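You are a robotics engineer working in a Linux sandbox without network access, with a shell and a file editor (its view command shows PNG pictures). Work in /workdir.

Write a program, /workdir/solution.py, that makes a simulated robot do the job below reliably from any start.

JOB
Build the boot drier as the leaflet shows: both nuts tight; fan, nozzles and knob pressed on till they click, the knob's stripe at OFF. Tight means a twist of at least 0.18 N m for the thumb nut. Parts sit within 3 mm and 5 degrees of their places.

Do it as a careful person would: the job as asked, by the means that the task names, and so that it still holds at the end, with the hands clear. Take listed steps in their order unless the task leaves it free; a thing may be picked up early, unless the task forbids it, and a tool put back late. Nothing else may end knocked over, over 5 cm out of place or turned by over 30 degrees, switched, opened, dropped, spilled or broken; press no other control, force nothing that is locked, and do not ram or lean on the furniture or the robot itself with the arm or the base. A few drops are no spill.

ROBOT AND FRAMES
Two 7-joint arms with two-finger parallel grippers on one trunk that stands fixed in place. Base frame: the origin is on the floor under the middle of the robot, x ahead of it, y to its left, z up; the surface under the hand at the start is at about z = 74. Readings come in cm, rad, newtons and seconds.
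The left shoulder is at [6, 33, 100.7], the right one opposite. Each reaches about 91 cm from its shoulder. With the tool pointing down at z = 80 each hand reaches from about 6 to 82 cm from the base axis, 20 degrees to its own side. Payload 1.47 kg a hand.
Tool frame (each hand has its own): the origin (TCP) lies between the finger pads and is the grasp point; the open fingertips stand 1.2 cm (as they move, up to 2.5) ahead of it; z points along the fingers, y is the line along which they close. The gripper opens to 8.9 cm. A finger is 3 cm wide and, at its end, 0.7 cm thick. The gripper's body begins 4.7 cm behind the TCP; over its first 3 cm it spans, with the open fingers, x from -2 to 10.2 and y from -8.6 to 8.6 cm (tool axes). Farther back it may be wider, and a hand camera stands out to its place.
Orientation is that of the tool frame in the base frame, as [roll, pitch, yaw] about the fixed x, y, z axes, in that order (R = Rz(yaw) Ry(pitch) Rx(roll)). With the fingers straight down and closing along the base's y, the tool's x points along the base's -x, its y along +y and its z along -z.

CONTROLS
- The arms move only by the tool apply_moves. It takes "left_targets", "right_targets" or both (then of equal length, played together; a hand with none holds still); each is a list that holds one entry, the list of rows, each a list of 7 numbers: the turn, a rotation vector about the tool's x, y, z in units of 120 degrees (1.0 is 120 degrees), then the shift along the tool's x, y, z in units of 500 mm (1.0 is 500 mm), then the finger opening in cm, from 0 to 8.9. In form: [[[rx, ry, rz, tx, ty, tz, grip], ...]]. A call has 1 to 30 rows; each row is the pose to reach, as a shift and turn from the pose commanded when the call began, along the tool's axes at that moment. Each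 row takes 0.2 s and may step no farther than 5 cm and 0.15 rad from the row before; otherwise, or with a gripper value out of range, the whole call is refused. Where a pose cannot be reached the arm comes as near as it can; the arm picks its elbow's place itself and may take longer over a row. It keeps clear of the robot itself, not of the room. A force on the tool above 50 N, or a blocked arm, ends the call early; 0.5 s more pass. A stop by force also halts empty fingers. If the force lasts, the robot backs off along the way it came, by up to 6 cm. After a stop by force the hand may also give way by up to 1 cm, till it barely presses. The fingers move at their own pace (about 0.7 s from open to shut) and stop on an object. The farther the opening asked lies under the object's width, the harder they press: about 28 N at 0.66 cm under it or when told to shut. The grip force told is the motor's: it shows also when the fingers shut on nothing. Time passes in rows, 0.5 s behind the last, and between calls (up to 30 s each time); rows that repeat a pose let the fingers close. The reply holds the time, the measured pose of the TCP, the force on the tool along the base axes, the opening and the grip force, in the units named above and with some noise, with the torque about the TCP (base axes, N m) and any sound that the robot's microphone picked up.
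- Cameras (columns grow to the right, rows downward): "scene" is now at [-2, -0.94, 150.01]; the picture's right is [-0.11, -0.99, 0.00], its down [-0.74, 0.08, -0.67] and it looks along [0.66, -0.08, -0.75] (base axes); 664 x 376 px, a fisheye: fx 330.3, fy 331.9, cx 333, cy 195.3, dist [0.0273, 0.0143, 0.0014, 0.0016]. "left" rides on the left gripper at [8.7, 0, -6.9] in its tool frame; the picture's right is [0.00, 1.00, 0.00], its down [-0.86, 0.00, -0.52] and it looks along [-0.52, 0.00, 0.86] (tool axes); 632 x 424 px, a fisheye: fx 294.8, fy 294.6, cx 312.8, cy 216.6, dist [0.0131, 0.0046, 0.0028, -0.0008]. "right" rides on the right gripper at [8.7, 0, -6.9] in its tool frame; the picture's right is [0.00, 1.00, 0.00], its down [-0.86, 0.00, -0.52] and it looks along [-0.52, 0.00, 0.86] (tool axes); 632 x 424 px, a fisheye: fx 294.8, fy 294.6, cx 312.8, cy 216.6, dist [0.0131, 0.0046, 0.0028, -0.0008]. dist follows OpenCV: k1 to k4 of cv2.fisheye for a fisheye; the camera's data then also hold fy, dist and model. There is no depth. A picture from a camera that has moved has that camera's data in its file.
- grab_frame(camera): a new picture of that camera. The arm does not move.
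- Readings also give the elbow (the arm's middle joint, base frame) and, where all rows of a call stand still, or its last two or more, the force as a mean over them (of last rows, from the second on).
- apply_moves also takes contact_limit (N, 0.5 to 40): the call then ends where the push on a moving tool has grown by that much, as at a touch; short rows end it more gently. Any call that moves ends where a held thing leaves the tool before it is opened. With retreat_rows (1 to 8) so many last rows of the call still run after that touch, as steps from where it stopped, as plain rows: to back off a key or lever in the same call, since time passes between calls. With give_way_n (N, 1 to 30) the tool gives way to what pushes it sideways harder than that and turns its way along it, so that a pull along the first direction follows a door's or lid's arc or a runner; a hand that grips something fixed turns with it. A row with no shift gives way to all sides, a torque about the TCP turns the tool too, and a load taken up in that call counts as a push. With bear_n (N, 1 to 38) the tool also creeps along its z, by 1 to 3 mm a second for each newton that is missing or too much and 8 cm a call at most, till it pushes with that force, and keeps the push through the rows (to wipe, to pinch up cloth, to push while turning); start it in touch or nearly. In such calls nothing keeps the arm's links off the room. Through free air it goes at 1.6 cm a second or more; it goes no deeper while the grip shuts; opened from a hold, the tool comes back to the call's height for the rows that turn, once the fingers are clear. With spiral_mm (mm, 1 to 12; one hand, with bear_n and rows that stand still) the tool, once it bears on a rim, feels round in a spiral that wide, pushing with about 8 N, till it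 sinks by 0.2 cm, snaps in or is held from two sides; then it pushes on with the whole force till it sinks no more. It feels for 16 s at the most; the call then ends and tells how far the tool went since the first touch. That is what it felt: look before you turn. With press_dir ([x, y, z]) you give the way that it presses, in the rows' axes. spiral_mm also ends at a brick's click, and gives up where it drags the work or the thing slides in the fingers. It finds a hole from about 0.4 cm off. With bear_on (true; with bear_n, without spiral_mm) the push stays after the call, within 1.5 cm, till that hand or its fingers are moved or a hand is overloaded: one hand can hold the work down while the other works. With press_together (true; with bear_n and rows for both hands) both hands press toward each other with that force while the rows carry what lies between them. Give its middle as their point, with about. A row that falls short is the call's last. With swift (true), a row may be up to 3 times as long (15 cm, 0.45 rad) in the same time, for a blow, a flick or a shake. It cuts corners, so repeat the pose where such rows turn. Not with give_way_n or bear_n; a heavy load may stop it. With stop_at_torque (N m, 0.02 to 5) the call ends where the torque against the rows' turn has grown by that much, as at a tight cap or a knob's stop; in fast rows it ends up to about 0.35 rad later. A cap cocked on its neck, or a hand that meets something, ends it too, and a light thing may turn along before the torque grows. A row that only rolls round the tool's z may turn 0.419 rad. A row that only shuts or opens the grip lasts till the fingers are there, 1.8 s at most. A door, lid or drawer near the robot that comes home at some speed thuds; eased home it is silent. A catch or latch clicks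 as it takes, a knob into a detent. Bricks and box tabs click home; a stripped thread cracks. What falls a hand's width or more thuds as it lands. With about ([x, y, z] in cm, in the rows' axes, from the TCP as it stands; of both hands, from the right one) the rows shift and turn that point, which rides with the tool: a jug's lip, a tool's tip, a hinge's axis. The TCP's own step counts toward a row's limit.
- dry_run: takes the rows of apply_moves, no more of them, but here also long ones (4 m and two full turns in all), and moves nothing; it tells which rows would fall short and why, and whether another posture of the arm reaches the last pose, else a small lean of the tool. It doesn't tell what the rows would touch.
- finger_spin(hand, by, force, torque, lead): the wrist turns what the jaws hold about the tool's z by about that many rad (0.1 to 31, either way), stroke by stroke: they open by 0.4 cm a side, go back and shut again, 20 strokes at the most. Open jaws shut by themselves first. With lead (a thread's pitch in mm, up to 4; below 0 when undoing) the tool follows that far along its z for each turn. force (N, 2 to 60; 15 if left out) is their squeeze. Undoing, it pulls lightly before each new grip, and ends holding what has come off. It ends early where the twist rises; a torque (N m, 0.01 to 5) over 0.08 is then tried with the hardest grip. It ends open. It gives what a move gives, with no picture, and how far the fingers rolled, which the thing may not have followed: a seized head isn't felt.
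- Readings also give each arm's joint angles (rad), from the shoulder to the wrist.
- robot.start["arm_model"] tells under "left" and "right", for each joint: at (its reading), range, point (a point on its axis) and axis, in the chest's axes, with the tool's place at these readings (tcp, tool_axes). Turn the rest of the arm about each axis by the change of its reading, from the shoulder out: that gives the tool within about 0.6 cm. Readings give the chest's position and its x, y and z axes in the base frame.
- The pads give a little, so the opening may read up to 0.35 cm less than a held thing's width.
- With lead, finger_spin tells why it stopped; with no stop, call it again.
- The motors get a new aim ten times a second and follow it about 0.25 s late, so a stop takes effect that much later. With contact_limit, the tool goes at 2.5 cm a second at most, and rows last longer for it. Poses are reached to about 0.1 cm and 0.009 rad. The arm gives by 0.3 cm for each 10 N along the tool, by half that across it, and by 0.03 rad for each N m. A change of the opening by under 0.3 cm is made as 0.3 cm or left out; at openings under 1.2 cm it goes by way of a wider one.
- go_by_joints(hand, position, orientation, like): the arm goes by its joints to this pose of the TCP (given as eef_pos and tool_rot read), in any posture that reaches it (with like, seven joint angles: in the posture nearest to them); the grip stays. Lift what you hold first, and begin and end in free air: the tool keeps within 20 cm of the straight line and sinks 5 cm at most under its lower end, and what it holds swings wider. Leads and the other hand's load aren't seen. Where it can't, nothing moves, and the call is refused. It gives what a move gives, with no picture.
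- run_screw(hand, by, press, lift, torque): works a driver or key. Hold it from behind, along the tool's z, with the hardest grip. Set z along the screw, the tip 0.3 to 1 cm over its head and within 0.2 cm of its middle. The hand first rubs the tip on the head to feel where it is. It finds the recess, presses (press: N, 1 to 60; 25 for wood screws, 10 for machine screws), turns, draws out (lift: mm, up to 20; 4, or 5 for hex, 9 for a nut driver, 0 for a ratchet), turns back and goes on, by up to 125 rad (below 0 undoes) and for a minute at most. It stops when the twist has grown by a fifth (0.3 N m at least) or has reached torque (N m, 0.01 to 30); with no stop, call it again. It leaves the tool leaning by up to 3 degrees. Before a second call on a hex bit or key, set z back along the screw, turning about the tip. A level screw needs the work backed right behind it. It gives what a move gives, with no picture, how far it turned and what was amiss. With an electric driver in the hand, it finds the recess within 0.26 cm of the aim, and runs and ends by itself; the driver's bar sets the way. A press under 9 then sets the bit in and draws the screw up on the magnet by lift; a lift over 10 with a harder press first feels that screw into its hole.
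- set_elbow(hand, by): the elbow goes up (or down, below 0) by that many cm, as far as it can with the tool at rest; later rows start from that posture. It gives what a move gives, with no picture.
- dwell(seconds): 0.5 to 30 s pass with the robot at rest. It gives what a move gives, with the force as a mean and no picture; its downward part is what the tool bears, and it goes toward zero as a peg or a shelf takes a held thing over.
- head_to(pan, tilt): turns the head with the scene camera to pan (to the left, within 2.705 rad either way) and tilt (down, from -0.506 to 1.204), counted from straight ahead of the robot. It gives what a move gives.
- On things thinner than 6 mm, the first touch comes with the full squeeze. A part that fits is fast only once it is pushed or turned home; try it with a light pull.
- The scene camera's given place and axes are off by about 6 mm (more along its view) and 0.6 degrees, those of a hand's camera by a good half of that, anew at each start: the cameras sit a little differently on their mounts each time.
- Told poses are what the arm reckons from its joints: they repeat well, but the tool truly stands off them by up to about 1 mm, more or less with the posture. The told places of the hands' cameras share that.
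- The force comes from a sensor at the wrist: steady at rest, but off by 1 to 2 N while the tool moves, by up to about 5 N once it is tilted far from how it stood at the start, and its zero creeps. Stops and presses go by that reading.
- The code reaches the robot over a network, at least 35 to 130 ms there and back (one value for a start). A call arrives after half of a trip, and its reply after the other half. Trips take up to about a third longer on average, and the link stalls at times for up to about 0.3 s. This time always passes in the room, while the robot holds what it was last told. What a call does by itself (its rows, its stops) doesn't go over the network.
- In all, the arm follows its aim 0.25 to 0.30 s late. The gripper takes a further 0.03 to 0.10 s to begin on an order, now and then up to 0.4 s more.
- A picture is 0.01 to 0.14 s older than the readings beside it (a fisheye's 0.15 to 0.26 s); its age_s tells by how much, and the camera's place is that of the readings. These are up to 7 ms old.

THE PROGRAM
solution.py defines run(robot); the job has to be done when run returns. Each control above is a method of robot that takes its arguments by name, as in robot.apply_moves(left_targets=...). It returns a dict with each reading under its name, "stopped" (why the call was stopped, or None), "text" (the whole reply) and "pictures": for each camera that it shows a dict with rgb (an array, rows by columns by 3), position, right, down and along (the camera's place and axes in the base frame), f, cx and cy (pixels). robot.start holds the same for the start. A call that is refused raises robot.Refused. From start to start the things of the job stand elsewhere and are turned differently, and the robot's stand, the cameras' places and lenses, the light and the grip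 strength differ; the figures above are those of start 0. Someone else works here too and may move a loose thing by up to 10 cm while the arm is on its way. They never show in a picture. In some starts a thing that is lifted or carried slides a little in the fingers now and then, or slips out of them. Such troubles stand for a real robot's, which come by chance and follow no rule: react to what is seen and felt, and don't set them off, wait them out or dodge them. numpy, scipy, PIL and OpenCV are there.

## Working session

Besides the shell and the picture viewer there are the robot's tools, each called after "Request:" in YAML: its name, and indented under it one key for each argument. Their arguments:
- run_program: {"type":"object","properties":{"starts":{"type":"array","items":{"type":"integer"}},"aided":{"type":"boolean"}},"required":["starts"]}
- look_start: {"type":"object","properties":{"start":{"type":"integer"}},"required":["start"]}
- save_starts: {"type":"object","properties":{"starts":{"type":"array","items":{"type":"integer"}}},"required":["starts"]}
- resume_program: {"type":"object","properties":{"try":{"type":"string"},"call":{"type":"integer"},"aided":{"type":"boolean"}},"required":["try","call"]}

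Start 0 reads:
time: 0.0
left_eef_pos: [51.16, 4.03, 103.86]
left_tool_rot: [3.142, 0.0, -3.141]
left_contact_force: [0.0, 0.0, 0.0]
left_moment: [0.0, 0.0, 0.0]
left_gripper_width: 8.87
left_grasp_force: 0.0
left_joint angles: [0.133, 0.223, 0.499, 1.588, -0.108, 1.358, -2.496]
left_elbow: [16.5, 29.12, 128.3]
right_eef_pos: [43.85, -39.59, 108.36]
right_tool_rot: [-3.14, 0.0, 3.14]
right_contact_force: [0.0, 0.0, 0.0]
right_moment: [0.0, 0.0, 0.0]
right_gripper_width: 8.87
right_grasp_force: 0.0
right_joint angles: [-1.079, -0.452, 0.712, 2.019, 0.29, 1.478, 2.698]
right_elbow: [4.7, -23.3, 128.79]
chest position: [-0.01, 0.0, 100.71]
chest axes: [[1.0, 0.0, 0.0], [0.0, 1.0, 0.0], [0.0, 0.0, 1.0]]
head pan, tilt: [-0.113, 0.843]
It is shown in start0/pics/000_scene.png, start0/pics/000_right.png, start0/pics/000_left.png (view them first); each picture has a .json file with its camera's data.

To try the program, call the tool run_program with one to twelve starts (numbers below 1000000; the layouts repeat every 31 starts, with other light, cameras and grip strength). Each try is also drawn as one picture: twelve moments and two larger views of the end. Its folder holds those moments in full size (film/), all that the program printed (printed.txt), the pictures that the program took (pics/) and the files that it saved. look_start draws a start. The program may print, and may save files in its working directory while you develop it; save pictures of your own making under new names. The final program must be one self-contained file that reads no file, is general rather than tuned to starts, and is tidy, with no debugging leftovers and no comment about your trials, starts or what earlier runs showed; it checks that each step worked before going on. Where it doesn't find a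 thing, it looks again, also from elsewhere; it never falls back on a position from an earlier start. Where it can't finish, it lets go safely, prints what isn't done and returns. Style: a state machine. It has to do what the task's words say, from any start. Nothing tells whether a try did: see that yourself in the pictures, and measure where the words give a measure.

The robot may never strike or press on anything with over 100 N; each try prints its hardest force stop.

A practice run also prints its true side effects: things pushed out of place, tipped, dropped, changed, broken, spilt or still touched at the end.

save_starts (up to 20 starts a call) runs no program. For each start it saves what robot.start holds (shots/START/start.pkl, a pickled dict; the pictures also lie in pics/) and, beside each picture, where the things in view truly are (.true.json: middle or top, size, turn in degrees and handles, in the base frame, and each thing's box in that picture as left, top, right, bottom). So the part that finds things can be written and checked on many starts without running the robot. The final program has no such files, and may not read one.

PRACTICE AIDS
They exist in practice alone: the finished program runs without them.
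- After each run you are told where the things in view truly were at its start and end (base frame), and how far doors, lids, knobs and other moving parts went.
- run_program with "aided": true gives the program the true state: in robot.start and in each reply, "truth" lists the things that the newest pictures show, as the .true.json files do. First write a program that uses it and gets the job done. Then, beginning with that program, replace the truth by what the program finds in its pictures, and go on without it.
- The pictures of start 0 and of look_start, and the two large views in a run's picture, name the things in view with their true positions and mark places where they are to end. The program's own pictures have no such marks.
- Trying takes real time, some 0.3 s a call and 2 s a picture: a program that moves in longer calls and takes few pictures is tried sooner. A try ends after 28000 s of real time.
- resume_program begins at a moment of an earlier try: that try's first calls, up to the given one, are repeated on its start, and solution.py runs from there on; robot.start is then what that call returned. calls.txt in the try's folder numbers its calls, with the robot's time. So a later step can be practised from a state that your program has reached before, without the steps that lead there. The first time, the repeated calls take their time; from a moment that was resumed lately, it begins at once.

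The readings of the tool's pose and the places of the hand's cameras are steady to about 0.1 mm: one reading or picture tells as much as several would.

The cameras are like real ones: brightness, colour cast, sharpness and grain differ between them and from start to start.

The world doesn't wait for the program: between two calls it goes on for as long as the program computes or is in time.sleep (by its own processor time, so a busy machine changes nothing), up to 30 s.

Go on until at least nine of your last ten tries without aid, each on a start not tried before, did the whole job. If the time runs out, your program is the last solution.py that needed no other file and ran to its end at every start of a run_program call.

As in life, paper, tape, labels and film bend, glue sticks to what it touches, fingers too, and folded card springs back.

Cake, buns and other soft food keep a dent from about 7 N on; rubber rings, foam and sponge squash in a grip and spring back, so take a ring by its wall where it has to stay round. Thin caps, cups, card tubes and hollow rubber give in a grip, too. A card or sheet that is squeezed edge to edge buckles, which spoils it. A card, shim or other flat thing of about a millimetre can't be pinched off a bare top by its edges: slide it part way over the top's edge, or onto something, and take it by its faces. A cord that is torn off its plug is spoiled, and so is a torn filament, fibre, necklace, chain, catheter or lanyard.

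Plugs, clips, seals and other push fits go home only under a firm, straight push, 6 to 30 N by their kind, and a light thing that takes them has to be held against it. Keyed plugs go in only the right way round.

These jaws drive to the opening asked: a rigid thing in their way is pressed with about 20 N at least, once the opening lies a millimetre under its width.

```bash
cd /workdir && ls -laR . | head -50 && cat start0/pics/*.json; nproc; free -g; python3 -V; pip list 2>/dev/null
```

```text
.:
total 16
drwxr-xr-x  4 agent agent 4096 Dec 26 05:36 .
drwxr-xr-x 22 root  root  4096 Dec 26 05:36 ..
drwxr-xr-x  2 agent agent 4096 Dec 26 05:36 pics
drwxr-xr-x  3 agent agent 4096 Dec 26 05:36 start0

./pics:
total 8
drwxr-xr-x 2 agent agent 4096 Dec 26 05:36 .
drwxr-xr-x 4 agent agent 4096 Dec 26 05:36 ..

./start0:
total 12
drwxr-xr-x 3 agent agent 4096 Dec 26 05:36 .
drwxr-xr-x 4 agent agent 4096 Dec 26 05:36 ..
drwxr-xr-x 2 agent agent 4096 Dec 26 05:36 pics

./start0/pics:
total 1172
drwxr-xr-x 2 agent agent   4096 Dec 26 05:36 .
drwxr-xr-x 3 agent agent   4096 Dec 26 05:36 ..
-rw-r--r-- 1 agent agent    270 Jan  1  1970 000_left.json
-rw-r--r-- 1 agent agent 397573 Jan  1  1970 000_left.png
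-rw-r--r-- 1 agent agent    270 Jan  1  1970 000_right.json
-rw-r--r-- 1 agent agent 426203 Jan  1  1970 000_right.png
-rw-r--r-- 1 agent agent    271 Jan  1  1970 000_scene.json
-rw-r--r-- 1 agent agent 345530 Jan  1  1970 000_scene.png
{"position": [42.53, 4.02, 110.74], "right": [0.0012, 1.0, -0.0007], "down": [0.8559, -0.0007, 0.5173], "along": [0.5173, -0.0012, -0.8559], "f": 294.8, "cx": 312.8, "cy": 216.6, "fy": 294.6, "dist": [0.0131, 0.0046, 0.0028, -0.0008], "model": "fisheye", "age_s": 0.228}{"position": [35.27, -39.6, 115.34], "right": [0.0034, 1.0, -0.0017], "down": [0.8559, -0.002, 0.5172], "along": [0.5172, -0.0031, -0.8559], "f": 294.8, "cx": 312.8, "cy": 216.6, "fy": 294.6, "dist": [0.0131, 0.0046, 0.0028, -0.0008], "model": "fisheye", "age_s": 0.211}{"position": [-2.0, -0.94, 150.01], "right": [-0.1137, -0.9935, 0.0], "down": [-0.7412, 0.0848, -0.6659], "along": [0.6615, -0.0757, -0.7461], "f": 330.3, "cx": 333.0, "cy": 195.3, "fy": 331.9, "dist": [0.0273, 0.0143, 0.0014, 0.0016], "model": "fisheye", "age_s": 0.221}2
               total        used        free      shared  buff/cache   available
Mem:               3           0           3           0           0           3
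Swap:              0           0           0
Python 3.13.15
```

View /workdir/start0/pics/000_scene.png

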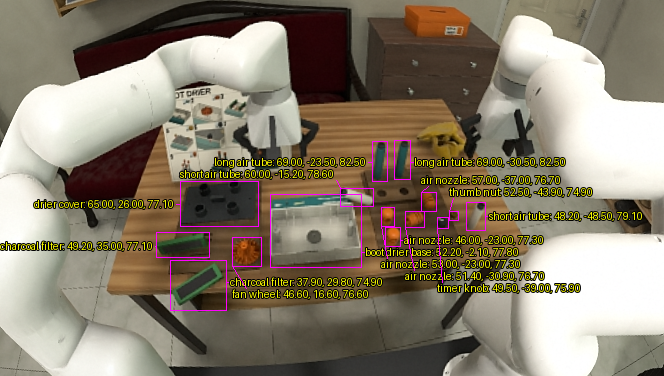

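View /workdir/start0/pics/000_left.png

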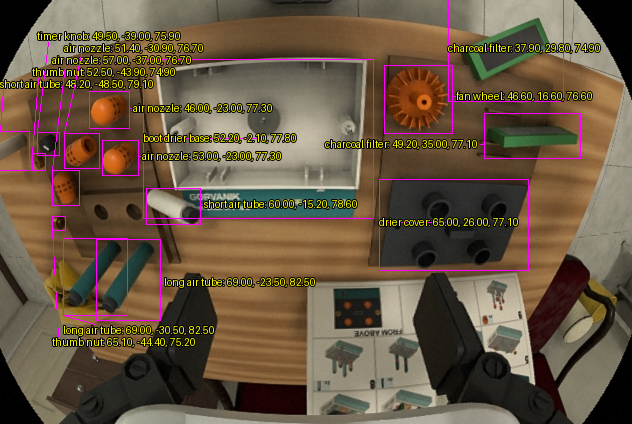

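View /workdir/start0/pics/000_right.png

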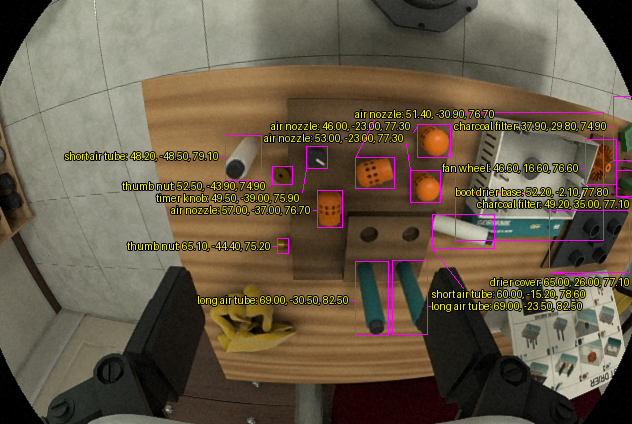

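Request:
save_starts:
  starts: [0,1,2,3,4,5,6,7,8,9,10,11,12,13,14,15,16,17,18,19]

```text
shots/0: start.pkl, pics/000_scene.true.json, pics/000_right.true.json, pics/000_left.true.json
shots/1: start.pkl, pics/000_scene.true.json, pics/000_right.true.json, pics/000_left.true.json
shots/2: start.pkl, pics/000_scene.true.json, pics/000_right.true.json, pics/000_left.true.json
shots/3: start.pkl, pics/000_scene.true.json, pics/000_right.true.json, pics/000_left.true.json
shots/4: start.pkl, pics/000_scene.true.json, pics/000_right.true.json, pics/000_left.true.json
shots/5: start.pkl, pics/000_scene.true.json, pics/000_right.true.json, pics/000_left.true.json
shots/6: start.pkl, pics/000_scene.true.json, pics/000_right.true.json, pics/000_left.true.json
shots/7: start.pkl, pics/000_scene.true.json, pics/000_right.true.json, pics/000_left.true.json
shots/8: start.pkl, pics/000_scene.true.json, pics/000_right.true.json, pics/000_left.true.json
shots/9: start.pkl, pics/000_scene.true.json, pics/000_right.true.json, pics/000_left.true.json
shots/10: start.pkl, pics/000_scene.true.json, pics/000_right.true.json, pics/000_left.true.json
shots/11: start.pkl, pics/000_scene.true.json, pics/000_right.true.json, pics/000_left.true.json
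shots/12: start.pkl, pics/000_scene.true.json, pics/000_right.true.json, pics/000_left.true.json
shots/13: start.pkl, pics/000_scene.true.json, pics/000_right.true.json, pics/000_left.true.json
shots/14: start.pkl, pics/000_scene.true.json, pics/000_right.true.json, pics/000_left.true.json
shots/15: start.pkl, pics/000_scene.true.json, pics/000_right.true.json, pics/000_left.true.json
shots/16: start.pkl, pics/000_scene.true.json, pics/000_right.true.json, pics/000_left.true.json
shots/17: start.pkl, pics/000_scene.true.json, pics/000_right.true.json, pics/000_left.true.json
shots/18: start.pkl, pics/000_scene.true.json, pics/000_right.true.json, pics/000_left.true.json
shots/19: start.pkl, pics/000_scene.true.json, pics/000_right.true.json, pics/000_left.true.json
```

Request:
save_starts:
  starts: [20,21,22,23,24,25,26,27,28,29,30]

```text
shots/20: start.pkl, pics/000_scene.true.json, pics/000_right.true.json, pics/000_left.true.json
shots/21: start.pkl, pics/000_scene.true.json, pics/000_right.true.json, pics/000_left.true.json
shots/22: start.pkl, pics/000_scene.true.json, pics/000_right.true.json, pics/000_left.true.json
shots/23: start.pkl, pics/000_scene.true.json, pics/000_right.true.json, pics/000_left.true.json
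shots/24: start.pkl, pics/000_scene.true.json, pics/000_right.true.json, pics/000_left.true.json
shots/25: start.pkl, pics/000_scene.true.json, pics/000_right.true.json, pics/000_left.true.json
shots/26: start.pkl, pics/000_scene.true.json, pics/000_right.true.json, pics/000_left.true.json
shots/27: start.pkl, pics/000_scene.true.json, pics/000_right.true.json, pics/000_left.true.json
shots/28: start.pkl, pics/000_scene.true.json, pics/000_right.true.json, pics/000_left.true.json
shots/29: start.pkl, pics/000_scene.true.json, pics/000_right.true.json, pics/000_left.true.json
shots/30: start.pkl, pics/000_scene.true.json, pics/000_right.true.json, pics/000_left.true.json
```

```bash
cd /workdir && python3 -c "
import pickle
s=pickle.load(open('shots/0/start.pkl','rb'))
def show(d,ind=0):
    for k,v in d.items():
        if isinstance(v,dict):
            print(' '*ind+str(k)+':'); show(v,ind+2)
        elif hasattr(v,'shape'): print(' '*ind+str(k), v.shape if v.size>20 else v)
        else: print(' '*ind+str(k), repr(v)[:1500])
show(s)
"
python3 - <<'E'
import cv2,numpy as np
for a in range(0,2):
    ims=[cv2.imread(f'/workdir/shots/{i}/pics/000_scene.png') for i in range(a*9,a*9+9)]
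    print([i.shape for i in ims])
    cv2.imwrite(f'/workdir/pics/m{a}.png',np.vstack([np.hstack(ims[r*3:r*3+3]) for r in range(3)]))
E
```

```text
stopped None
text 'time: 0.0\nleft_eef_pos: [51.16, 4.03, 103.86]\nleft_tool_rot: [3.142, 0.0, -3.141]\nleft_contact_force: [0.0, 0.0, 0.0]\nleft_moment: [0.0, 0.0, 0.0]\nleft_gripper_width: 8.87\nleft_grasp_force: 0.0\nleft_joint angles: [0.133, 0.223, 0.499, 1.588, -0.108, 1.358, -2.496]\nleft_elbow: [16.5, 29.12, 128.3]\nright_eef_pos: [43.85, -39.59, 108.36]\nright_tool_rot: [-3.14, 0.0, 3.14]\nright_contact_force: [0.0, 0.0, 0.0]\nright_moment: [0.0, 0.0, 0.0]\nright_gripper_width: 8.87\nright_grasp_force: 0.0\nright_joint angles: [-1.079, -0.452, 0.712, 2.019, 0.29, 1.478, 2.698]\nright_elbow: [4.7, -23.3, 128.79]\nchest position: [-0.01, 0.0, 100.71]\nchest axes: [[1.0, 0.0, 0.0], [0.0, 1.0, 0.0], [0.0, 0.0, 1.0]]\nhead pan, tilt: [-0.113, 0.843]'
time 0.0
left_eef_pos [51.16, 4.03, 103.86]
left_tool_rot [3.142, 0.0, -3.141]
left_contact_force [0.0, 0.0, 0.0]
left_moment [0.0, 0.0, 0.0]
left_gripper_width 8.87
left_grasp_force 0.0
left_joint angles [0.133, 0.223, 0.499, 1.588, -0.108, 1.358, -2.496]
left_elbow [16.5, 29.12, 128.3]
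right_eef_pos [43.85, -39.59, 108.36]
right_tool_rot [-3.14, 0.0, 3.14]
right_contact_force [0.0, 0.0, 0.0]
right_moment [0.0, 0.0, 0.0]
right_gripper_width 8.87
right_grasp_force 0.0
right_joint angles [-1.079, -0.452, 0.712, 2.019, 0.29, 1.478, 2.698]
right_elbow [4.7, -23.3, 128.79]
chest position [-0.01, 0.0, 100.71]
chest axes [[1.0, 0.0, 0.0], [0.0, 1.0, 0.0], [0.0, 0.0, 1.0]]
head pan, tilt [-0.113, 0.843]
pictures:
  scene:
    position [ -2.    -0.94 150.01]
    right [-0.1137 -0.9935  0.    ]
    down [-0.7412  0.0848 -0.6659]
    along [ 0.6615 -0.0757 -0.7461]
    f 330.3
    cx 333.0
    cy 195.3
    fy 331.9
    dist [0.0273 0.0143 0.0014 0.0016]
    model 'fisheye'
    age_s 0.221
    rgb (376, 664, 3)
  right:
    position [ 35.27 -39.6  115.34]
    right [ 0.0034  1.     -0.0017]
    down [ 0.8559 -0.002   0.5172]
    along [ 0.5172 -0.0031 -0.8559]
    f 294.8
    cx 312.8
    cy 216.6
    fy 294.6
    dist [ 0.0131  0.0046  0.0028 -0.0008]
    model 'fisheye'
    age_s 0.211
    rgb (424, 632, 3)
  left:
    position [ 42.53   4.02 110.74]
    right [ 1.2e-03  1.0e+00 -7.0e-04]
    down [ 8.559e-01 -7.000e-04  5.173e-01]
    along [ 0.5173 -0.0012 -0.8559]
    f 294.8
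    cx 312.8
    cy 216.6
    fy 294.6
    dist [ 0.0131  0.0046  0.0028 -0.0008]
    model 'fisheye'
    age_s 0.228
    rgb (424, 632, 3)
arm_model:
  left:
    at [0.13334, 0.22288, 0.49916, 1.58842, -0.10856, 1.35822, -2.49652]
    range [[-3.05433, 3.05433], [-2.02458, 2.05949], [-3.05433, 3.05433], [-0.05236, 3.15905], [-3.05433, 3.05433], [-1.65806, 3.10669], [-3.05433, 3.05433]]
    point [[6.0, 33.0, 0.0], [6.0, 33.0, 0.0], [12.42, 32.14, 28.58], [16.54, 29.05, 27.56], [45.09, 8.62, 27.86], [45.09, 8.62, 27.86], [51.17, 4.05, 18.15]]
    axis [[0.0, 0.0, -1.0], [0.1329, 0.9911, 0.0], [-0.219, 0.0294, -0.9753], [0.5794, 0.8082, -0.1058], [-0.7811, 0.5876, 0.2112], [0.6012, 0.7991, 0.0001], [0.0001, -0.0002, 1.0]]
    slides [False, False, False, False, False, False, False]
    tcp [51.17, 4.05, 3.17]
    tool_axes [[-1.0, 0.0, 0.0001], [0.0, 1.0, 0.0002], [-0.0001, 0.0002, -1.0]]
  right:
    at [-1.07809, -0.45117, 0.71157, 2.01865, 0.28903, 1.47829, 2.69863]
    range [[-3.05433, 3.05433], [-2.02458, 2.05949], [-3.05433, 3.05433], [-0.05236, 3.15905], [-3.05433, 3.05433], [-1.65806, 3.10669], [-3.05433, 3.05433]]
    point [[6.0, -33.0, 0.0], [6.0, -33.0, 0.0], [-0.04, -21.74, 26.37], [4.67, -23.27, 28.1], [37.02, -36.27, 32.35], [37.02, -36.27, 32.35], [43.87, -39.55, 22.65]]
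    axis [[0.0, 0.0, 1.0], [0.8811, 0.473, 0.0], [-0.2063, 0.3842, 0.8999], [0.3893, 0.876, -0.2848], [0.8985, -0.4292, -0.092], [0.4309, 0.9024, -0.001], [-0.0001, -0.0011, -1.0]]
    slides [False, False, False, False, False, False, False]
    tcp [43.87, -39.57, 7.67]
    tool_axes [[-1.0, 0.0025, 0.0001], [0.0025, 1.0, -0.0011], [-0.0001, -0.0011, -1.0]]
[(376, 664, 3), (376, 664, 3), (376, 664, 3), (376, 664, 3), (376, 664, 3), (376, 664, 3), (376, 664, 3), (376, 664, 3), (376, 664, 3)]
[(376, 664, 3), (376, 664, 3), (376, 664, 3), (376, 664, 3), (376, 664, 3), (376, 664, 3), (376, 664, 3), (376, 664, 3), (376, 664, 3)]
```

View /workdir/pics/m0.png

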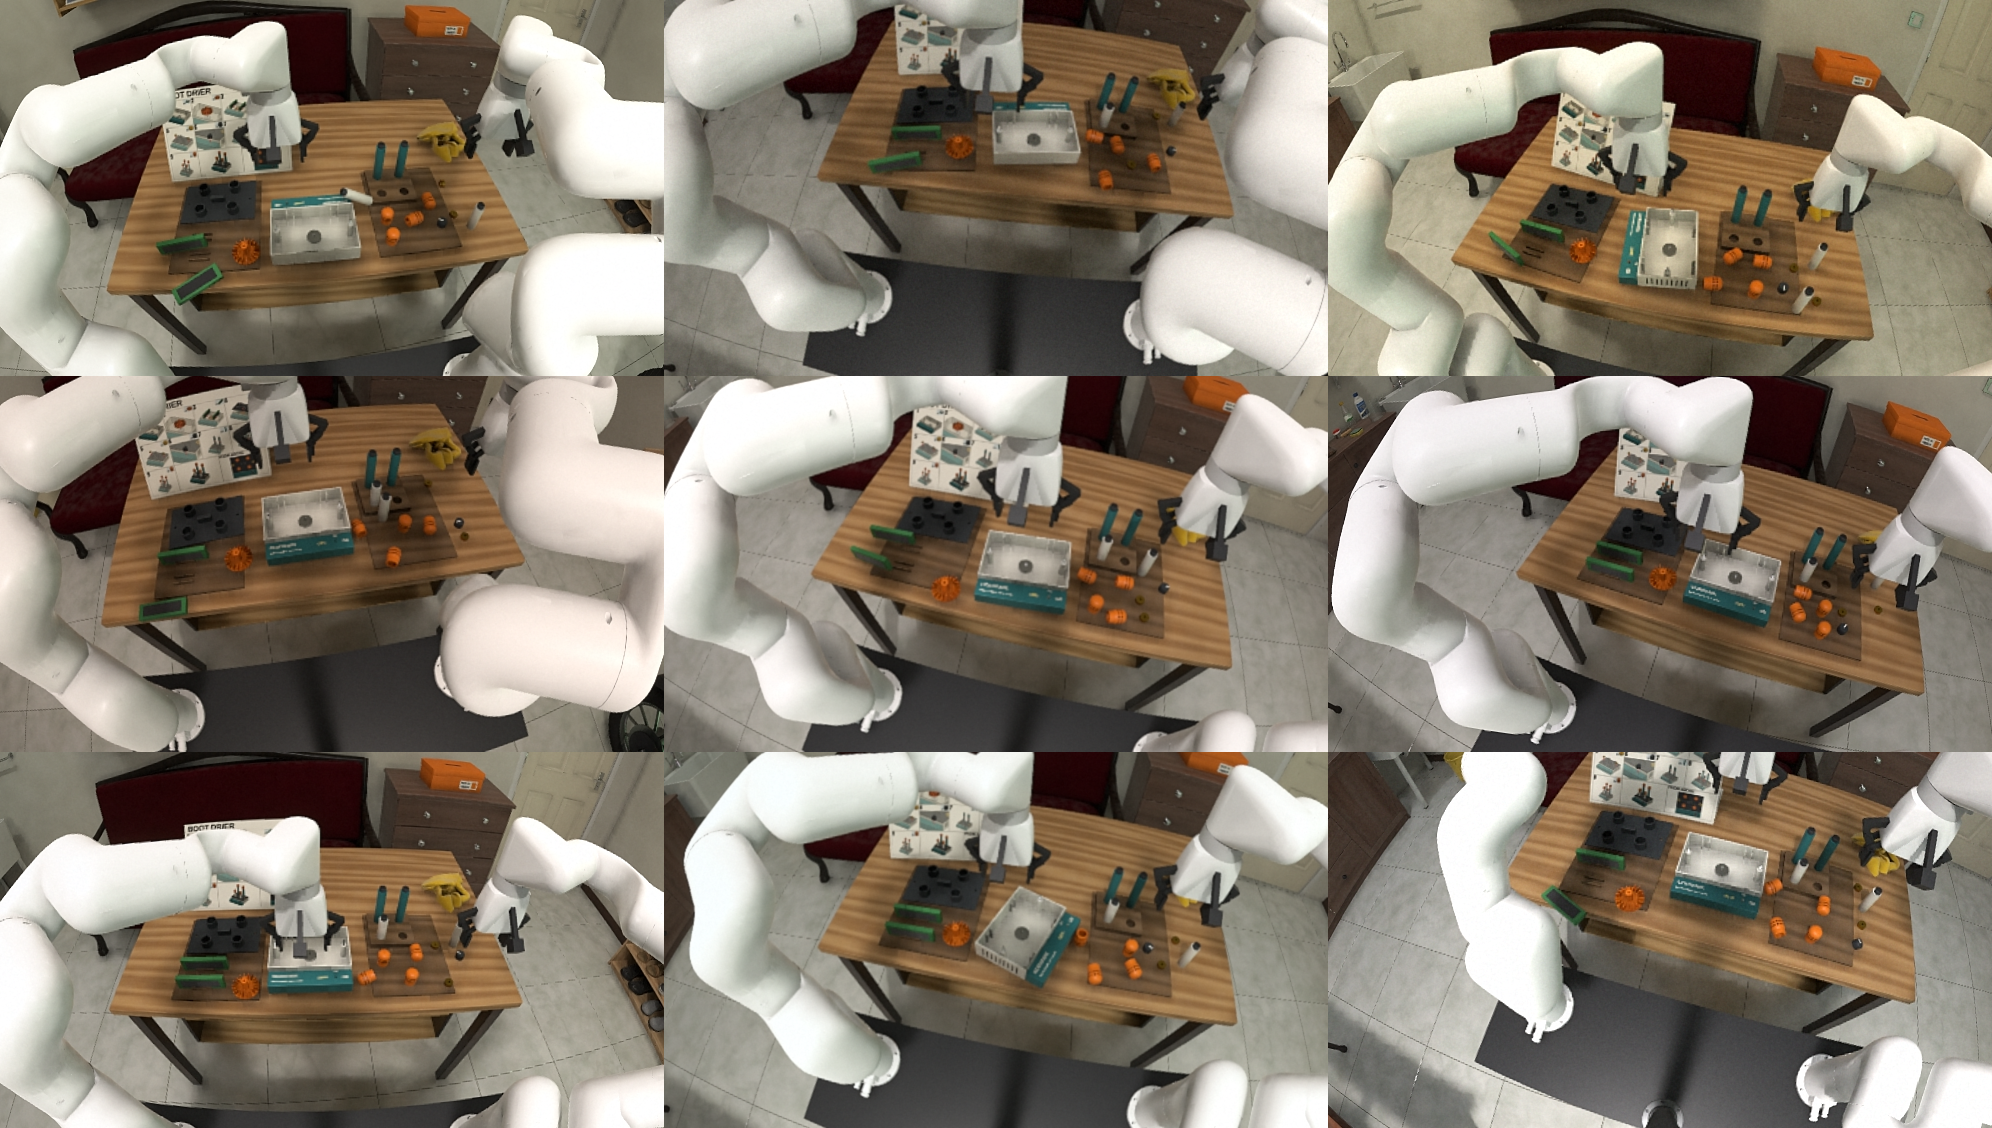

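View /workdir/pics/m1.png

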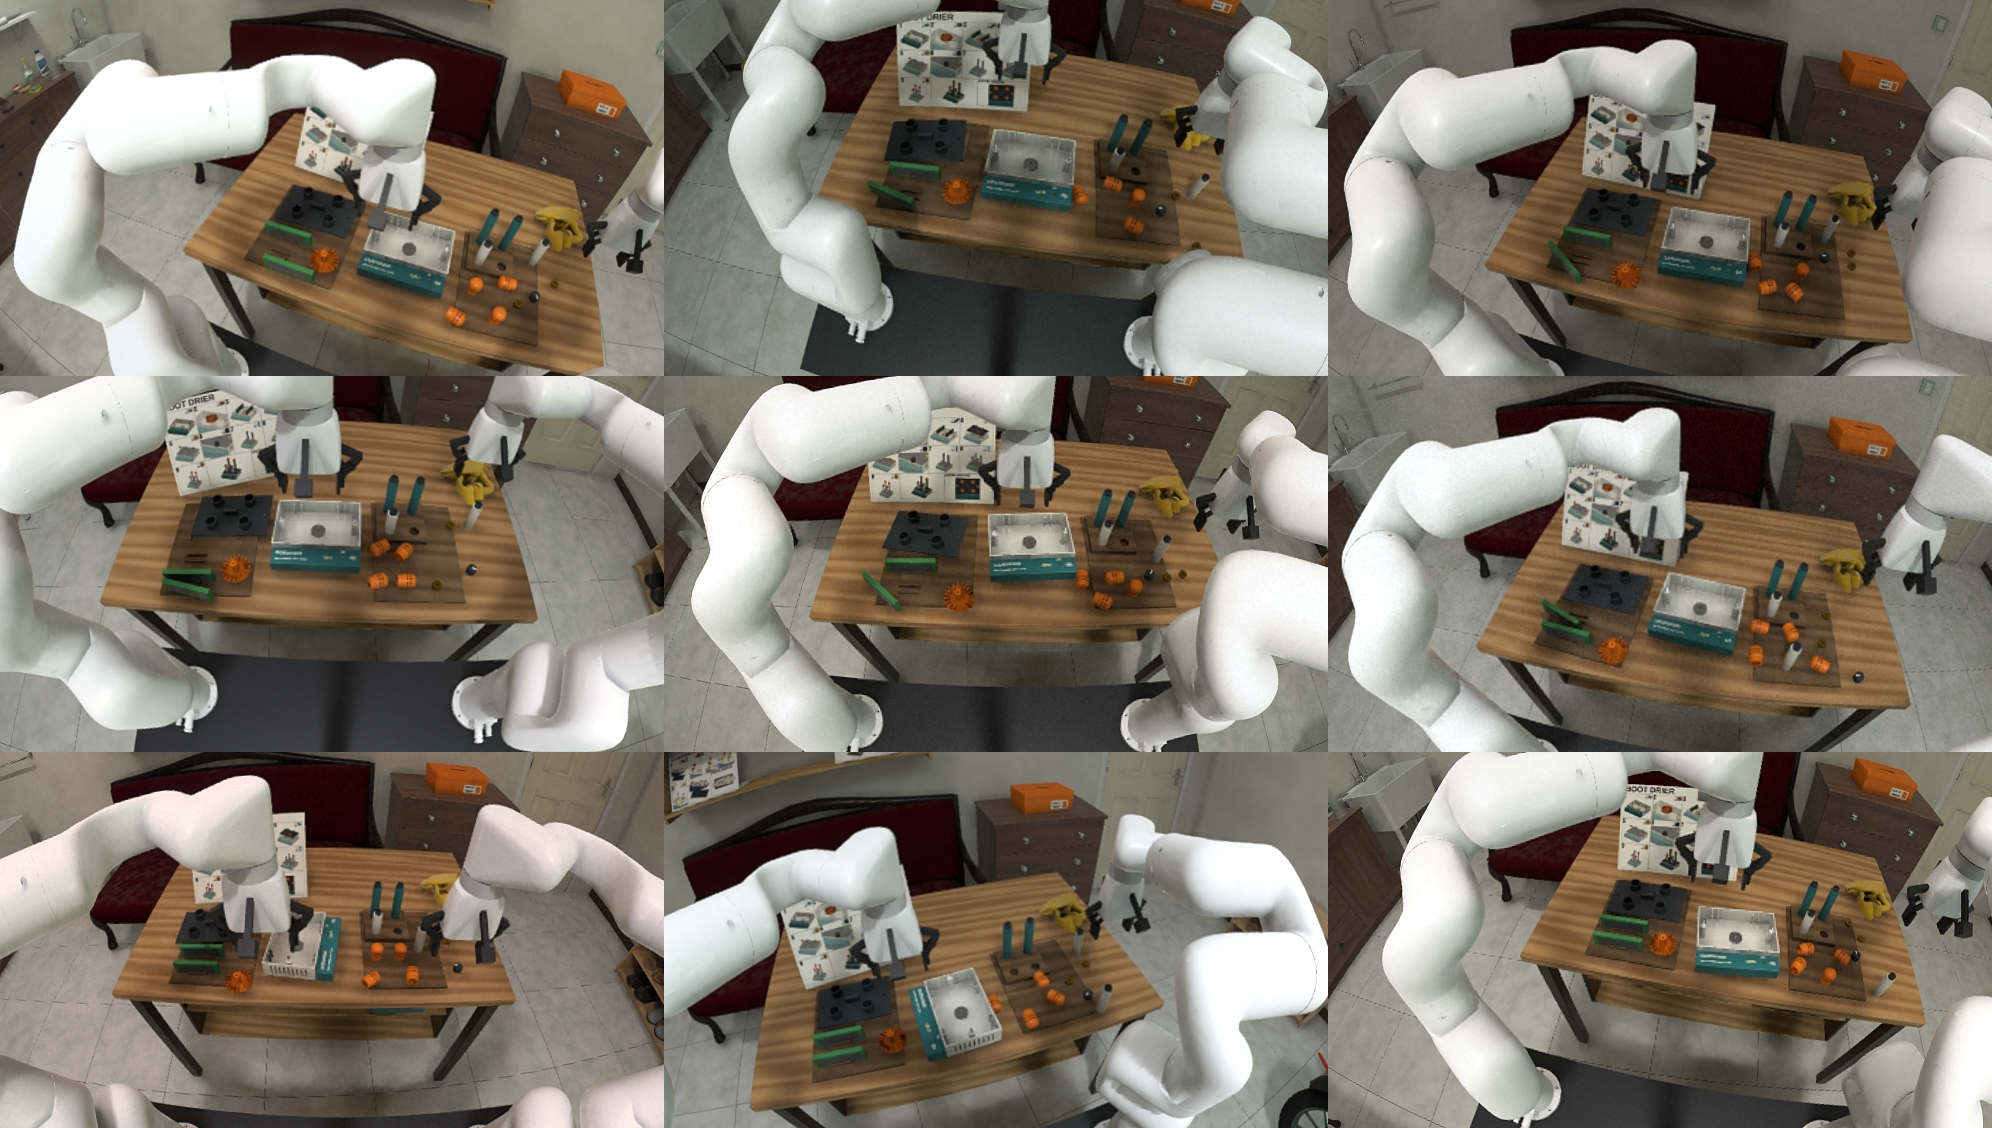

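```bash
cd /workdir && python3 - <<'E'
import json,glob,pickle
for i in range(31):
    T={}
    for c in ['scene','left','right']:
        for t in json.load(open(f'shots/{i}/pics/000_{c}.true.json'))['things']:
            T[(t['name'],tuple(t['centre']))]=t
    s=pickle.load(open(f'shots/{i}/start.pkl','rb'))
    if i<8:
      print('---',i,s['left_eef_pos'],s['right_eef_pos'],s['chest position'],s['head pan, tilt'],len(T))
      for k in sorted(T):
        t=T[k]; print('  ',t['name'],t['centre'],t['size'],t['yaw'],t['tilt'],t['foot_top_z'],{a:b for a,b in t.items() if a not in('name','centre','size','yaw','tilt','foot_top_z','box')} or '')
E
```

```text
--- 0 [51.16, 4.03, 103.86] [43.85, -39.59, 108.36] [-0.01, 0.0, 100.71] [-0.113, 0.843] 16
   air nozzle [46.0, -23.0, 77.3] [3.6, 3.6, 4.8] -90.0 0 [74.9, 79.7] 
   air nozzle [51.4, -30.9, 76.7] [3.6, 3.6, 4.8] 25.0 90 [74.9, 78.5] 
   air nozzle [53.0, -23.0, 77.3] [3.6, 3.6, 4.8] -90.0 0 [74.9, 79.7] 
   air nozzle [57.0, -37.0, 76.7] [3.6, 3.6, 4.8] 80.0 90 [74.9, 78.5] 
   boot drier base [52.2, -2.1, 77.8] [23.0, 20.0, 7.6] 90.0 0 [74.0, 81.6] 
   charcoal filter [37.9, 29.8, 74.9] [1.4, 14.1, 4.5] -180.0 100 [73.1, 76.7] 
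   charcoal filter [49.2, 35.0, 77.1] [1.4, 14.1, 4.5] -172.0 0 [74.9, 79.4] 
   drier cover [65.0, 26.0, 77.1] [23.0, 15.0, 2.9] -90.0 0 [75.7, 78.6] 
   fan wheel [46.6, 16.6, 76.6] [7.6, 7.2, 3.4] -173.0 0 [74.9, 78.3] 
   long air tube [69.0, -30.5, 82.5] [2.8, 2.8, 15.2] -90.0 0 [74.9, 90.1] 
   long air tube [69.0, -23.5, 82.5] [2.8, 2.8, 15.2] -90.0 0 [74.9, 90.1] 
   short air tube [48.2, -48.5, 79.1] [2.8, 2.8, 10.2] -84.0 0 [74.0, 84.2] 
   short air tube [60.0, -15.2, 78.6] [2.8, 2.8, 10.2] -172.0 58 [74.5, 82.8] 
   thumb nut [52.5, -43.9, 74.9] [2.6, 2.5, 1.5] -4.0 15 [73.8, 76.0] 
   thumb nut [65.1, -44.4, 75.2] [2.6, 2.5, 1.5] 178.0 90 [74.0, 76.5] 
   timer knob [49.5, -39.0, 75.9] [2.8, 2.8, 2.0] -125.0 0 [74.9, 76.9] 
--- 1 [38.54, 6.55, 105.42] [38.14, -37.17, 110.12] [0.0, -0.01, 100.7] [0.106, 1.073] 16
   air nozzle [42.5, -22.7, 76.7] [3.6, 3.6, 4.8] -170.0 90 [74.9, 78.5] 
   air nozzle [50.1, -37.8, 76.7] [3.6, 3.6, 4.8] -169.0 90 [74.9, 78.5] 
   air nozzle [54.2, -27.2, 76.7] [3.6, 3.6, 4.8] 8.0 90 [74.9, 78.5] 
   air nozzle [56.7, -20.3, 76.7] [3.6, 3.6, 4.8] -101.0 90 [74.9, 78.5] 
   boot drier base [56.8, -2.8, 77.8] [23.0, 20.0, 7.6] 97.0 0 [74.0, 81.6] 
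   charcoal filter [41.6, 33.6, 77.1] [1.4, 14.1, 4.5] 17.0 0 [74.9, 79.4] 
   charcoal filter [52.1, 30.0, 77.1] [1.4, 14.1, 4.5] 5.0 0 [74.9, 79.4] 
   drier cover [64.9, 27.1, 77.1] [23.0, 15.0, 2.9] -85.0 0 [75.7, 78.6] 
   fan wheel [49.8, 17.4, 76.6] [7.6, 7.2, 3.4] -85.0 0 [74.9, 78.3] 
   long air tube [69.0, -30.5, 82.5] [2.8, 2.8, 15.2] -90.0 0 [74.9, 90.1] 
   long air tube [69.0, -23.5, 82.5] [2.8, 2.8, 15.2] -90.0 0 [74.9, 90.1] 
   short air tube [62.0, -23.5, 80.0] [2.8, 2.8, 10.2] -90.0 0 [74.9, 85.1] 
   short air tube [68.5, -48.5, 79.1] [2.8, 2.8, 10.2] 67.0 0 [74.0, 84.2] 
   thumb nut [48.7, -31.0, 75.6] [2.6, 2.5, 1.5] 163.0 0 [74.9, 76.4] 
   thumb nut [69.3, -42.7, 75.6] [2.6, 2.5, 1.5] -90.0 0 [74.9, 76.4] 
   timer knob [56.4, -45.6, 75.0] [2.8, 2.8, 2.0] 79.0 0 [74.0, 76.0] 
--- 2 [44.01, 14.36, 105.25] [46.75, -24.41, 100.92] [-0.0, 0.01, 100.69] [0.188, 0.777] 16
   air nozzle [41.0, -15.0, 77.3] [3.6, 3.6, 4.8] -90.0 0 [74.9, 79.7] 
   air nozzle [41.3, -3.8, 76.7] [3.6, 3.6, 4.8] 9.0 90 [74.9, 78.5] 
   air nozzle [50.2, -16.9, 76.7] [3.6, 3.6, 4.8] -3.0 90 [74.9, 78.5] 
   air nozzle [50.5, -8.3, 76.7] [3.6, 3.6, 4.8] 31.0 90 [74.9, 78.5] 
   boot drier base [50.2, 11.6, 77.8] [23.0, 20.0, 7.6] -174.0 0 [74.0, 81.6] 
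   charcoal filter [39.0, 54.9, 77.1] [1.4, 14.1, 4.5] -23.0 0 [74.9, 79.4] 
   charcoal filter [47.6, 46.6, 77.1] [1.4, 14.1, 4.5] -4.0 0 [74.9, 79.4] 
   drier cover [59.8, 41.7, 77.1] [23.0, 15.0, 2.9] -94.0 0 [75.7, 78.6] 
   fan wheel [44.9, 32.7, 76.6] [7.6, 7.2, 3.4] -159.0 0 [74.9, 78.3] 
   long air tube [64.0, -15.5, 82.5] [2.8, 2.8, 15.2] -90.0 0 [74.9, 90.1] 
   long air tube [64.0, -8.5, 82.5] [2.8, 2.8, 15.2] -90.0 0 [74.9, 90.1] 
   short air tube [38.0, -26.7, 80.0] [2.8, 2.8, 10.2] -56.0 0 [74.9, 85.1] 
   short air tube [52.9, -32.6, 79.1] [2.8, 2.8, 10.2] -62.0 0 [74.0, 84.2] 
   thumb nut [40.8, -32.7, 74.7] [2.6, 2.5, 1.5] -158.0 0 [74.0, 75.5] 
   thumb nut [50.1, -26.2, 75.6] [2.6, 2.5, 1.5] -66.0 0 [74.9, 76.4] 
   timer knob [43.3, -22.9, 75.9] [2.8, 2.8, 2.0] -5.0 0 [74.9, 76.9] 
--- 3 [46.26, -0.13, 106.75] [36.42, -39.08, 109.0] [0.0, -0.01, 100.7] [-0.159, 1.052] 16
   air nozzle [38.3, -24.2, 76.7] [3.6, 3.6, 4.8] 148.0 90 [74.9, 78.5] 
   air nozzle [46.3, -37.1, 76.7] [3.6, 3.6, 4.8] -10.0 90 [74.9, 78.5] 
   air nozzle [48.0, -30.0, 77.3] [3.6, 3.6, 4.8] -90.0 0 [74.9, 79.7] 
   air nozzle [49.5, -17.1, 75.7] [3.6, 3.6, 4.8] 104.0 90 [73.2, 78.3] 
   boot drier base [52.0, -3.0, 77.8] [23.0, 20.0, 7.6] -90.0 0 [74.0, 81.6] 
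   charcoal filter [33.7, 38.1, 74.7] [1.4, 14.1, 4.5] -8.0 90 [74.0, 75.4] 
   charcoal filter [47.9, 32.0, 77.1] [1.4, 14.1, 4.5] -1.0 0 [74.9, 79.4] 
   drier cover [59.7, 26.2, 77.1] [23.0, 15.0, 2.9] 93.0 0 [75.7, 78.6] 
   fan wheel [45.4, 16.3, 76.6] [7.6, 7.2, 3.4] 178.0 0 [74.9, 78.3] 
   long air tube [64.0, -30.5, 82.5] [2.8, 2.8, 15.2] -90.0 0 [74.9, 90.1] 
   long air tube [64.0, -23.5, 82.5] [2.8, 2.8, 15.2] -90.0 0 [74.9, 90.1] 
   short air tube [52.2, -24.8, 80.0] [2.8, 2.8, 10.2] 147.0 0 [74.9, 85.1] 
   short air tube [57.0, -23.5, 80.0] [2.8, 2.8, 10.2] -90.0 0 [74.9, 85.1] 
   thumb nut [42.4, -47.4, 74.7] [2.6, 2.5, 1.5] -30.0 0 [74.0, 75.5] 
   thumb nut [63.2, -42.8, 75.6] [2.6, 2.5, 1.5] 93.0 0 [74.9, 76.4] 
   timer knob [47.4, -47.6, 75.0] [2.8, 2.8, 2.0] -78.0 0 [74.0, 76.0] 
--- 4 [38.58, 6.73, 106.83] [39.84, -23.49, 107.3] [-0.0, 0.01, 100.69] [0.251, 0.986] 16
   air nozzle [38.9, -18.9, 76.7] [3.6, 3.6, 4.8] -166.0 90 [74.5, 78.9] 
   air nozzle [41.0, -13.0, 77.3] [3.6, 3.6, 4.8] -90.0 0 [74.9, 79.7] 
   air nozzle [49.4, -10.0, 76.7] [3.6, 3.6, 4.8] -14.0 90 [74.2, 79.2] 
   air nozzle [49.7, -20.6, 76.7] [3.6, 3.6, 4.8] -177.0 90 [74.4, 79.0] 
   boot drier base [46.7, 6.7, 77.8] [23.0, 20.0, 7.6] -86.0 0 [74.0, 81.6] 
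   charcoal filter [40.3, 49.6, 77.1] [1.4, 14.1, 4.5] 169.0 7 [74.0, 80.2] 
   charcoal filter [49.5, 46.8, 77.1] [1.4, 14.1, 4.5] 0.0 0 [74.9, 79.4] 
   drier cover [60.0, 36.0, 77.1] [23.0, 15.0, 2.9] -90.0 0 [75.7, 78.6] 
   fan wheel [37.2, 25.6, 76.6] [7.6, 7.2, 3.4] 146.0 0 [74.9, 78.3] 
   long air tube [64.0, -20.5, 82.5] [2.8, 2.8, 15.2] -90.0 0 [74.9, 90.1] 
   long air tube [64.0, -13.5, 82.5] [2.8, 2.8, 15.2] -90.0 0 [74.9, 90.1] 
   short air tube [55.7, -26.2, 80.0] [2.8, 2.8, 10.2] 85.0 0 [74.9, 85.1] 
   short air tube [57.0, -13.5, 80.0] [2.8, 2.8, 10.2] -90.0 0 [74.9, 85.1] 
   thumb nut [40.7, -26.7, 75.6] [2.6, 2.5, 1.5] -17.0 0 [74.9, 76.4] 
   thumb nut [45.7, -25.4, 75.6] [2.6, 2.5, 1.5] 66.0 0 [74.9, 76.4] 
   timer knob [51.3, -32.7, 75.9] [2.8, 2.8, 2.0] 99.0 0 [74.9, 76.9] 
--- 5 [38.2, 8.62, 106.6] [38.98, -24.85, 106.04] [0.01, 0.0, 100.71] [0.353, 0.899] 16
   air nozzle [46.0, -25.0, 77.3] [3.6, 3.6, 4.8] -90.0 0 [74.9, 79.7] 
   air nozzle [49.3, -17.7, 76.7] [3.6, 3.6, 4.8] 25.0 90 [74.9, 78.5] 
   air nozzle [53.0, -25.0, 77.3] [3.6, 3.6, 4.8] -90.0 0 [74.9, 79.7] 
   air nozzle [56.5, -18.5, 76.7] [3.6, 3.6, 4.8] 83.0 90 [74.9, 78.5] 
   boot drier base [53.9, 1.4, 77.8] [23.0, 20.0, 7.6] -92.0 0 [74.0, 81.6] 
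   charcoal filter [46.0, 35.0, 77.1] [1.4, 14.1, 4.5] 0.0 0 [74.9, 79.4] 
   charcoal filter [52.5, 35.0, 77.1] [1.4, 14.1, 4.5] 0.0 0 [74.9, 79.4] 
   drier cover [65.0, 31.0, 77.1] [23.0, 15.0, 2.9] -90.0 0 [75.7, 78.6] 
   fan wheel [49.4, 20.5, 76.6] [7.6, 7.2, 3.4] 133.0 0 [74.9, 78.3] 
   long air tube [69.0, -25.5, 82.5] [2.8, 2.8, 15.2] -90.0 0 [74.9, 90.1] 
   long air tube [69.0, -18.5, 82.5] [2.8, 2.8, 15.2] -90.0 0 [74.9, 90.1] 
   short air tube [62.0, -18.5, 80.0] [2.8, 2.8, 10.2] -90.0 0 [74.9, 85.1] 
   short air tube [69.2, -43.3, 79.1] [2.8, 2.8, 10.2] -64.0 0 [74.0, 84.2] 
   thumb nut [54.3, -31.1, 75.6] [2.6, 2.5, 1.5] 53.0 0 [74.9, 76.4] 
   thumb nut [59.6, -43.8, 74.7] [2.6, 2.5, 1.5] 178.0 0 [74.0, 75.5] 
   timer knob [48.9, -31.4, 75.9] [2.8, 2.8, 2.0] 148.0 0 [74.9, 76.9] 
--- 6 [46.16, 3.85, 97.19] [42.99, -35.39, 101.11] [-0.0, 0.0, 100.7] [-0.028, 0.85] 16
   air nozzle [51.0, -25.0, 77.3] [3.6, 3.6, 4.8] -90.0 0 [74.9, 79.7] 
   air nozzle [51.9, -12.4, 76.1] [3.6, 3.6, 4.8] 63.0 106 [73.3, 78.9] 
   air nozzle [58.0, -18.0, 77.3] [3.6, 3.6, 4.8] -90.0 0 [74.9, 79.7] 
   air nozzle [59.8, -28.3, 76.7] [3.6, 3.6, 4.8] 4.0 90 [74.9, 78.5] 
   boot drier base [58.4, 3.3, 77.8] [23.0, 20.0, 7.6] -89.0 0 [74.0, 81.6] 
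   charcoal filter [50.4, 34.0, 77.1] [1.4, 14.1, 4.5] 1.0 0 [74.9, 79.4] 
   charcoal filter [56.9, 34.1, 77.1] [1.4, 14.1, 4.5] 1.0 0 [74.9, 79.4] 
   drier cover [69.4, 30.3, 77.1] [23.0, 15.0, 2.9] -89.0 0 [75.7, 78.6] 
   fan wheel [50.0, 21.0, 76.6] [7.6, 7.2, 3.4] 173.0 0 [74.9, 78.3] 
   long air tube [74.0, -25.5, 82.5] [2.8, 2.8, 15.2] -90.0 0 [74.9, 90.1] 
   long air tube [74.0, -18.5, 82.5] [2.8, 2.8, 15.2] -90.0 0 [74.9, 90.1] 
   short air tube [65.2, -42.4, 79.1] [2.8, 2.8, 10.2] 97.0 0 [74.0, 84.2] 
   short air tube [67.0, -18.5, 80.0] [2.8, 2.8, 10.2] -90.0 0 [74.9, 85.1] 
   thumb nut [49.3, -36.2, 75.6] [2.6, 2.5, 1.5] -18.0 0 [74.9, 76.4] 
   thumb nut [63.5, -35.5, 75.6] [2.6, 2.5, 1.5] -145.0 0 [74.9, 76.4] 
   timer knob [60.0, -43.2, 75.0] [2.8, 2.8, 2.0] -120.0 0 [74.0, 76.0] 
--- 7 [45.31, 9.47, 100.14] [38.52, -25.54, 106.54] [0.0, -0.01, 100.71] [0.208, 1.005] 16
   air nozzle [38.1, -15.3, 76.7] [3.6, 3.6, 4.8] -8.0 90 [74.9, 78.5] 
   air nozzle [41.6, -26.0, 76.7] [3.6, 3.6, 4.8] 2.0 90 [74.9, 78.5] 
   air nozzle [48.0, -25.0, 77.3] [3.6, 3.6, 4.8] -90.0 0 [74.9, 79.7] 
   air nozzle [48.7, -10.9, 76.4] [3.6, 3.6, 4.8] 73.0 180 [74.0, 78.8] 
   boot drier base [46.9, 2.8, 77.8] [23.0, 20.0, 7.6] -20.0 0 [74.0, 81.6] 
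   charcoal filter [41.0, 35.0, 77.1] [1.4, 14.1, 4.5] 0.0 0 [74.9, 79.4] 
   charcoal filter [47.5, 35.0, 77.1] [1.4, 14.1, 4.5] 0.0 0 [74.9, 79.4] 
   drier cover [60.0, 31.0, 77.1] [23.0, 15.0, 2.9] -90.0 0 [75.7, 78.6] 
   fan wheel [44.0, 22.7, 76.6] [7.6, 7.2, 3.4] -90.0 0 [74.9, 78.3] 
   long air tube [64.0, -25.5, 82.5] [2.8, 2.8, 15.2] -90.0 0 [74.9, 90.1] 
   long air tube [64.0, -18.5, 82.5] [2.8, 2.8, 15.2] -90.0 0 [74.9, 90.1] 
   short air tube [48.1, -42.2, 79.1] [2.8, 2.8, 10.2] -44.0 0 [74.0, 84.2] 
   short air tube [57.0, -18.5, 80.0] [2.8, 2.8, 10.2] -90.0 0 [74.9, 85.1] 
   thumb nut [45.2, -34.7, 75.6] [2.6, 2.5, 1.5] -13.0 0 [74.9, 76.4] 
   thumb nut [55.3, -40.5, 74.7] [2.6, 2.5, 1.5] -8.0 0 [74.0, 75.5] 
   timer knob [50.1, -30.8, 75.9] [2.8, 2.8, 2.0] 54.0 0 [74.9, 76.9] 
```

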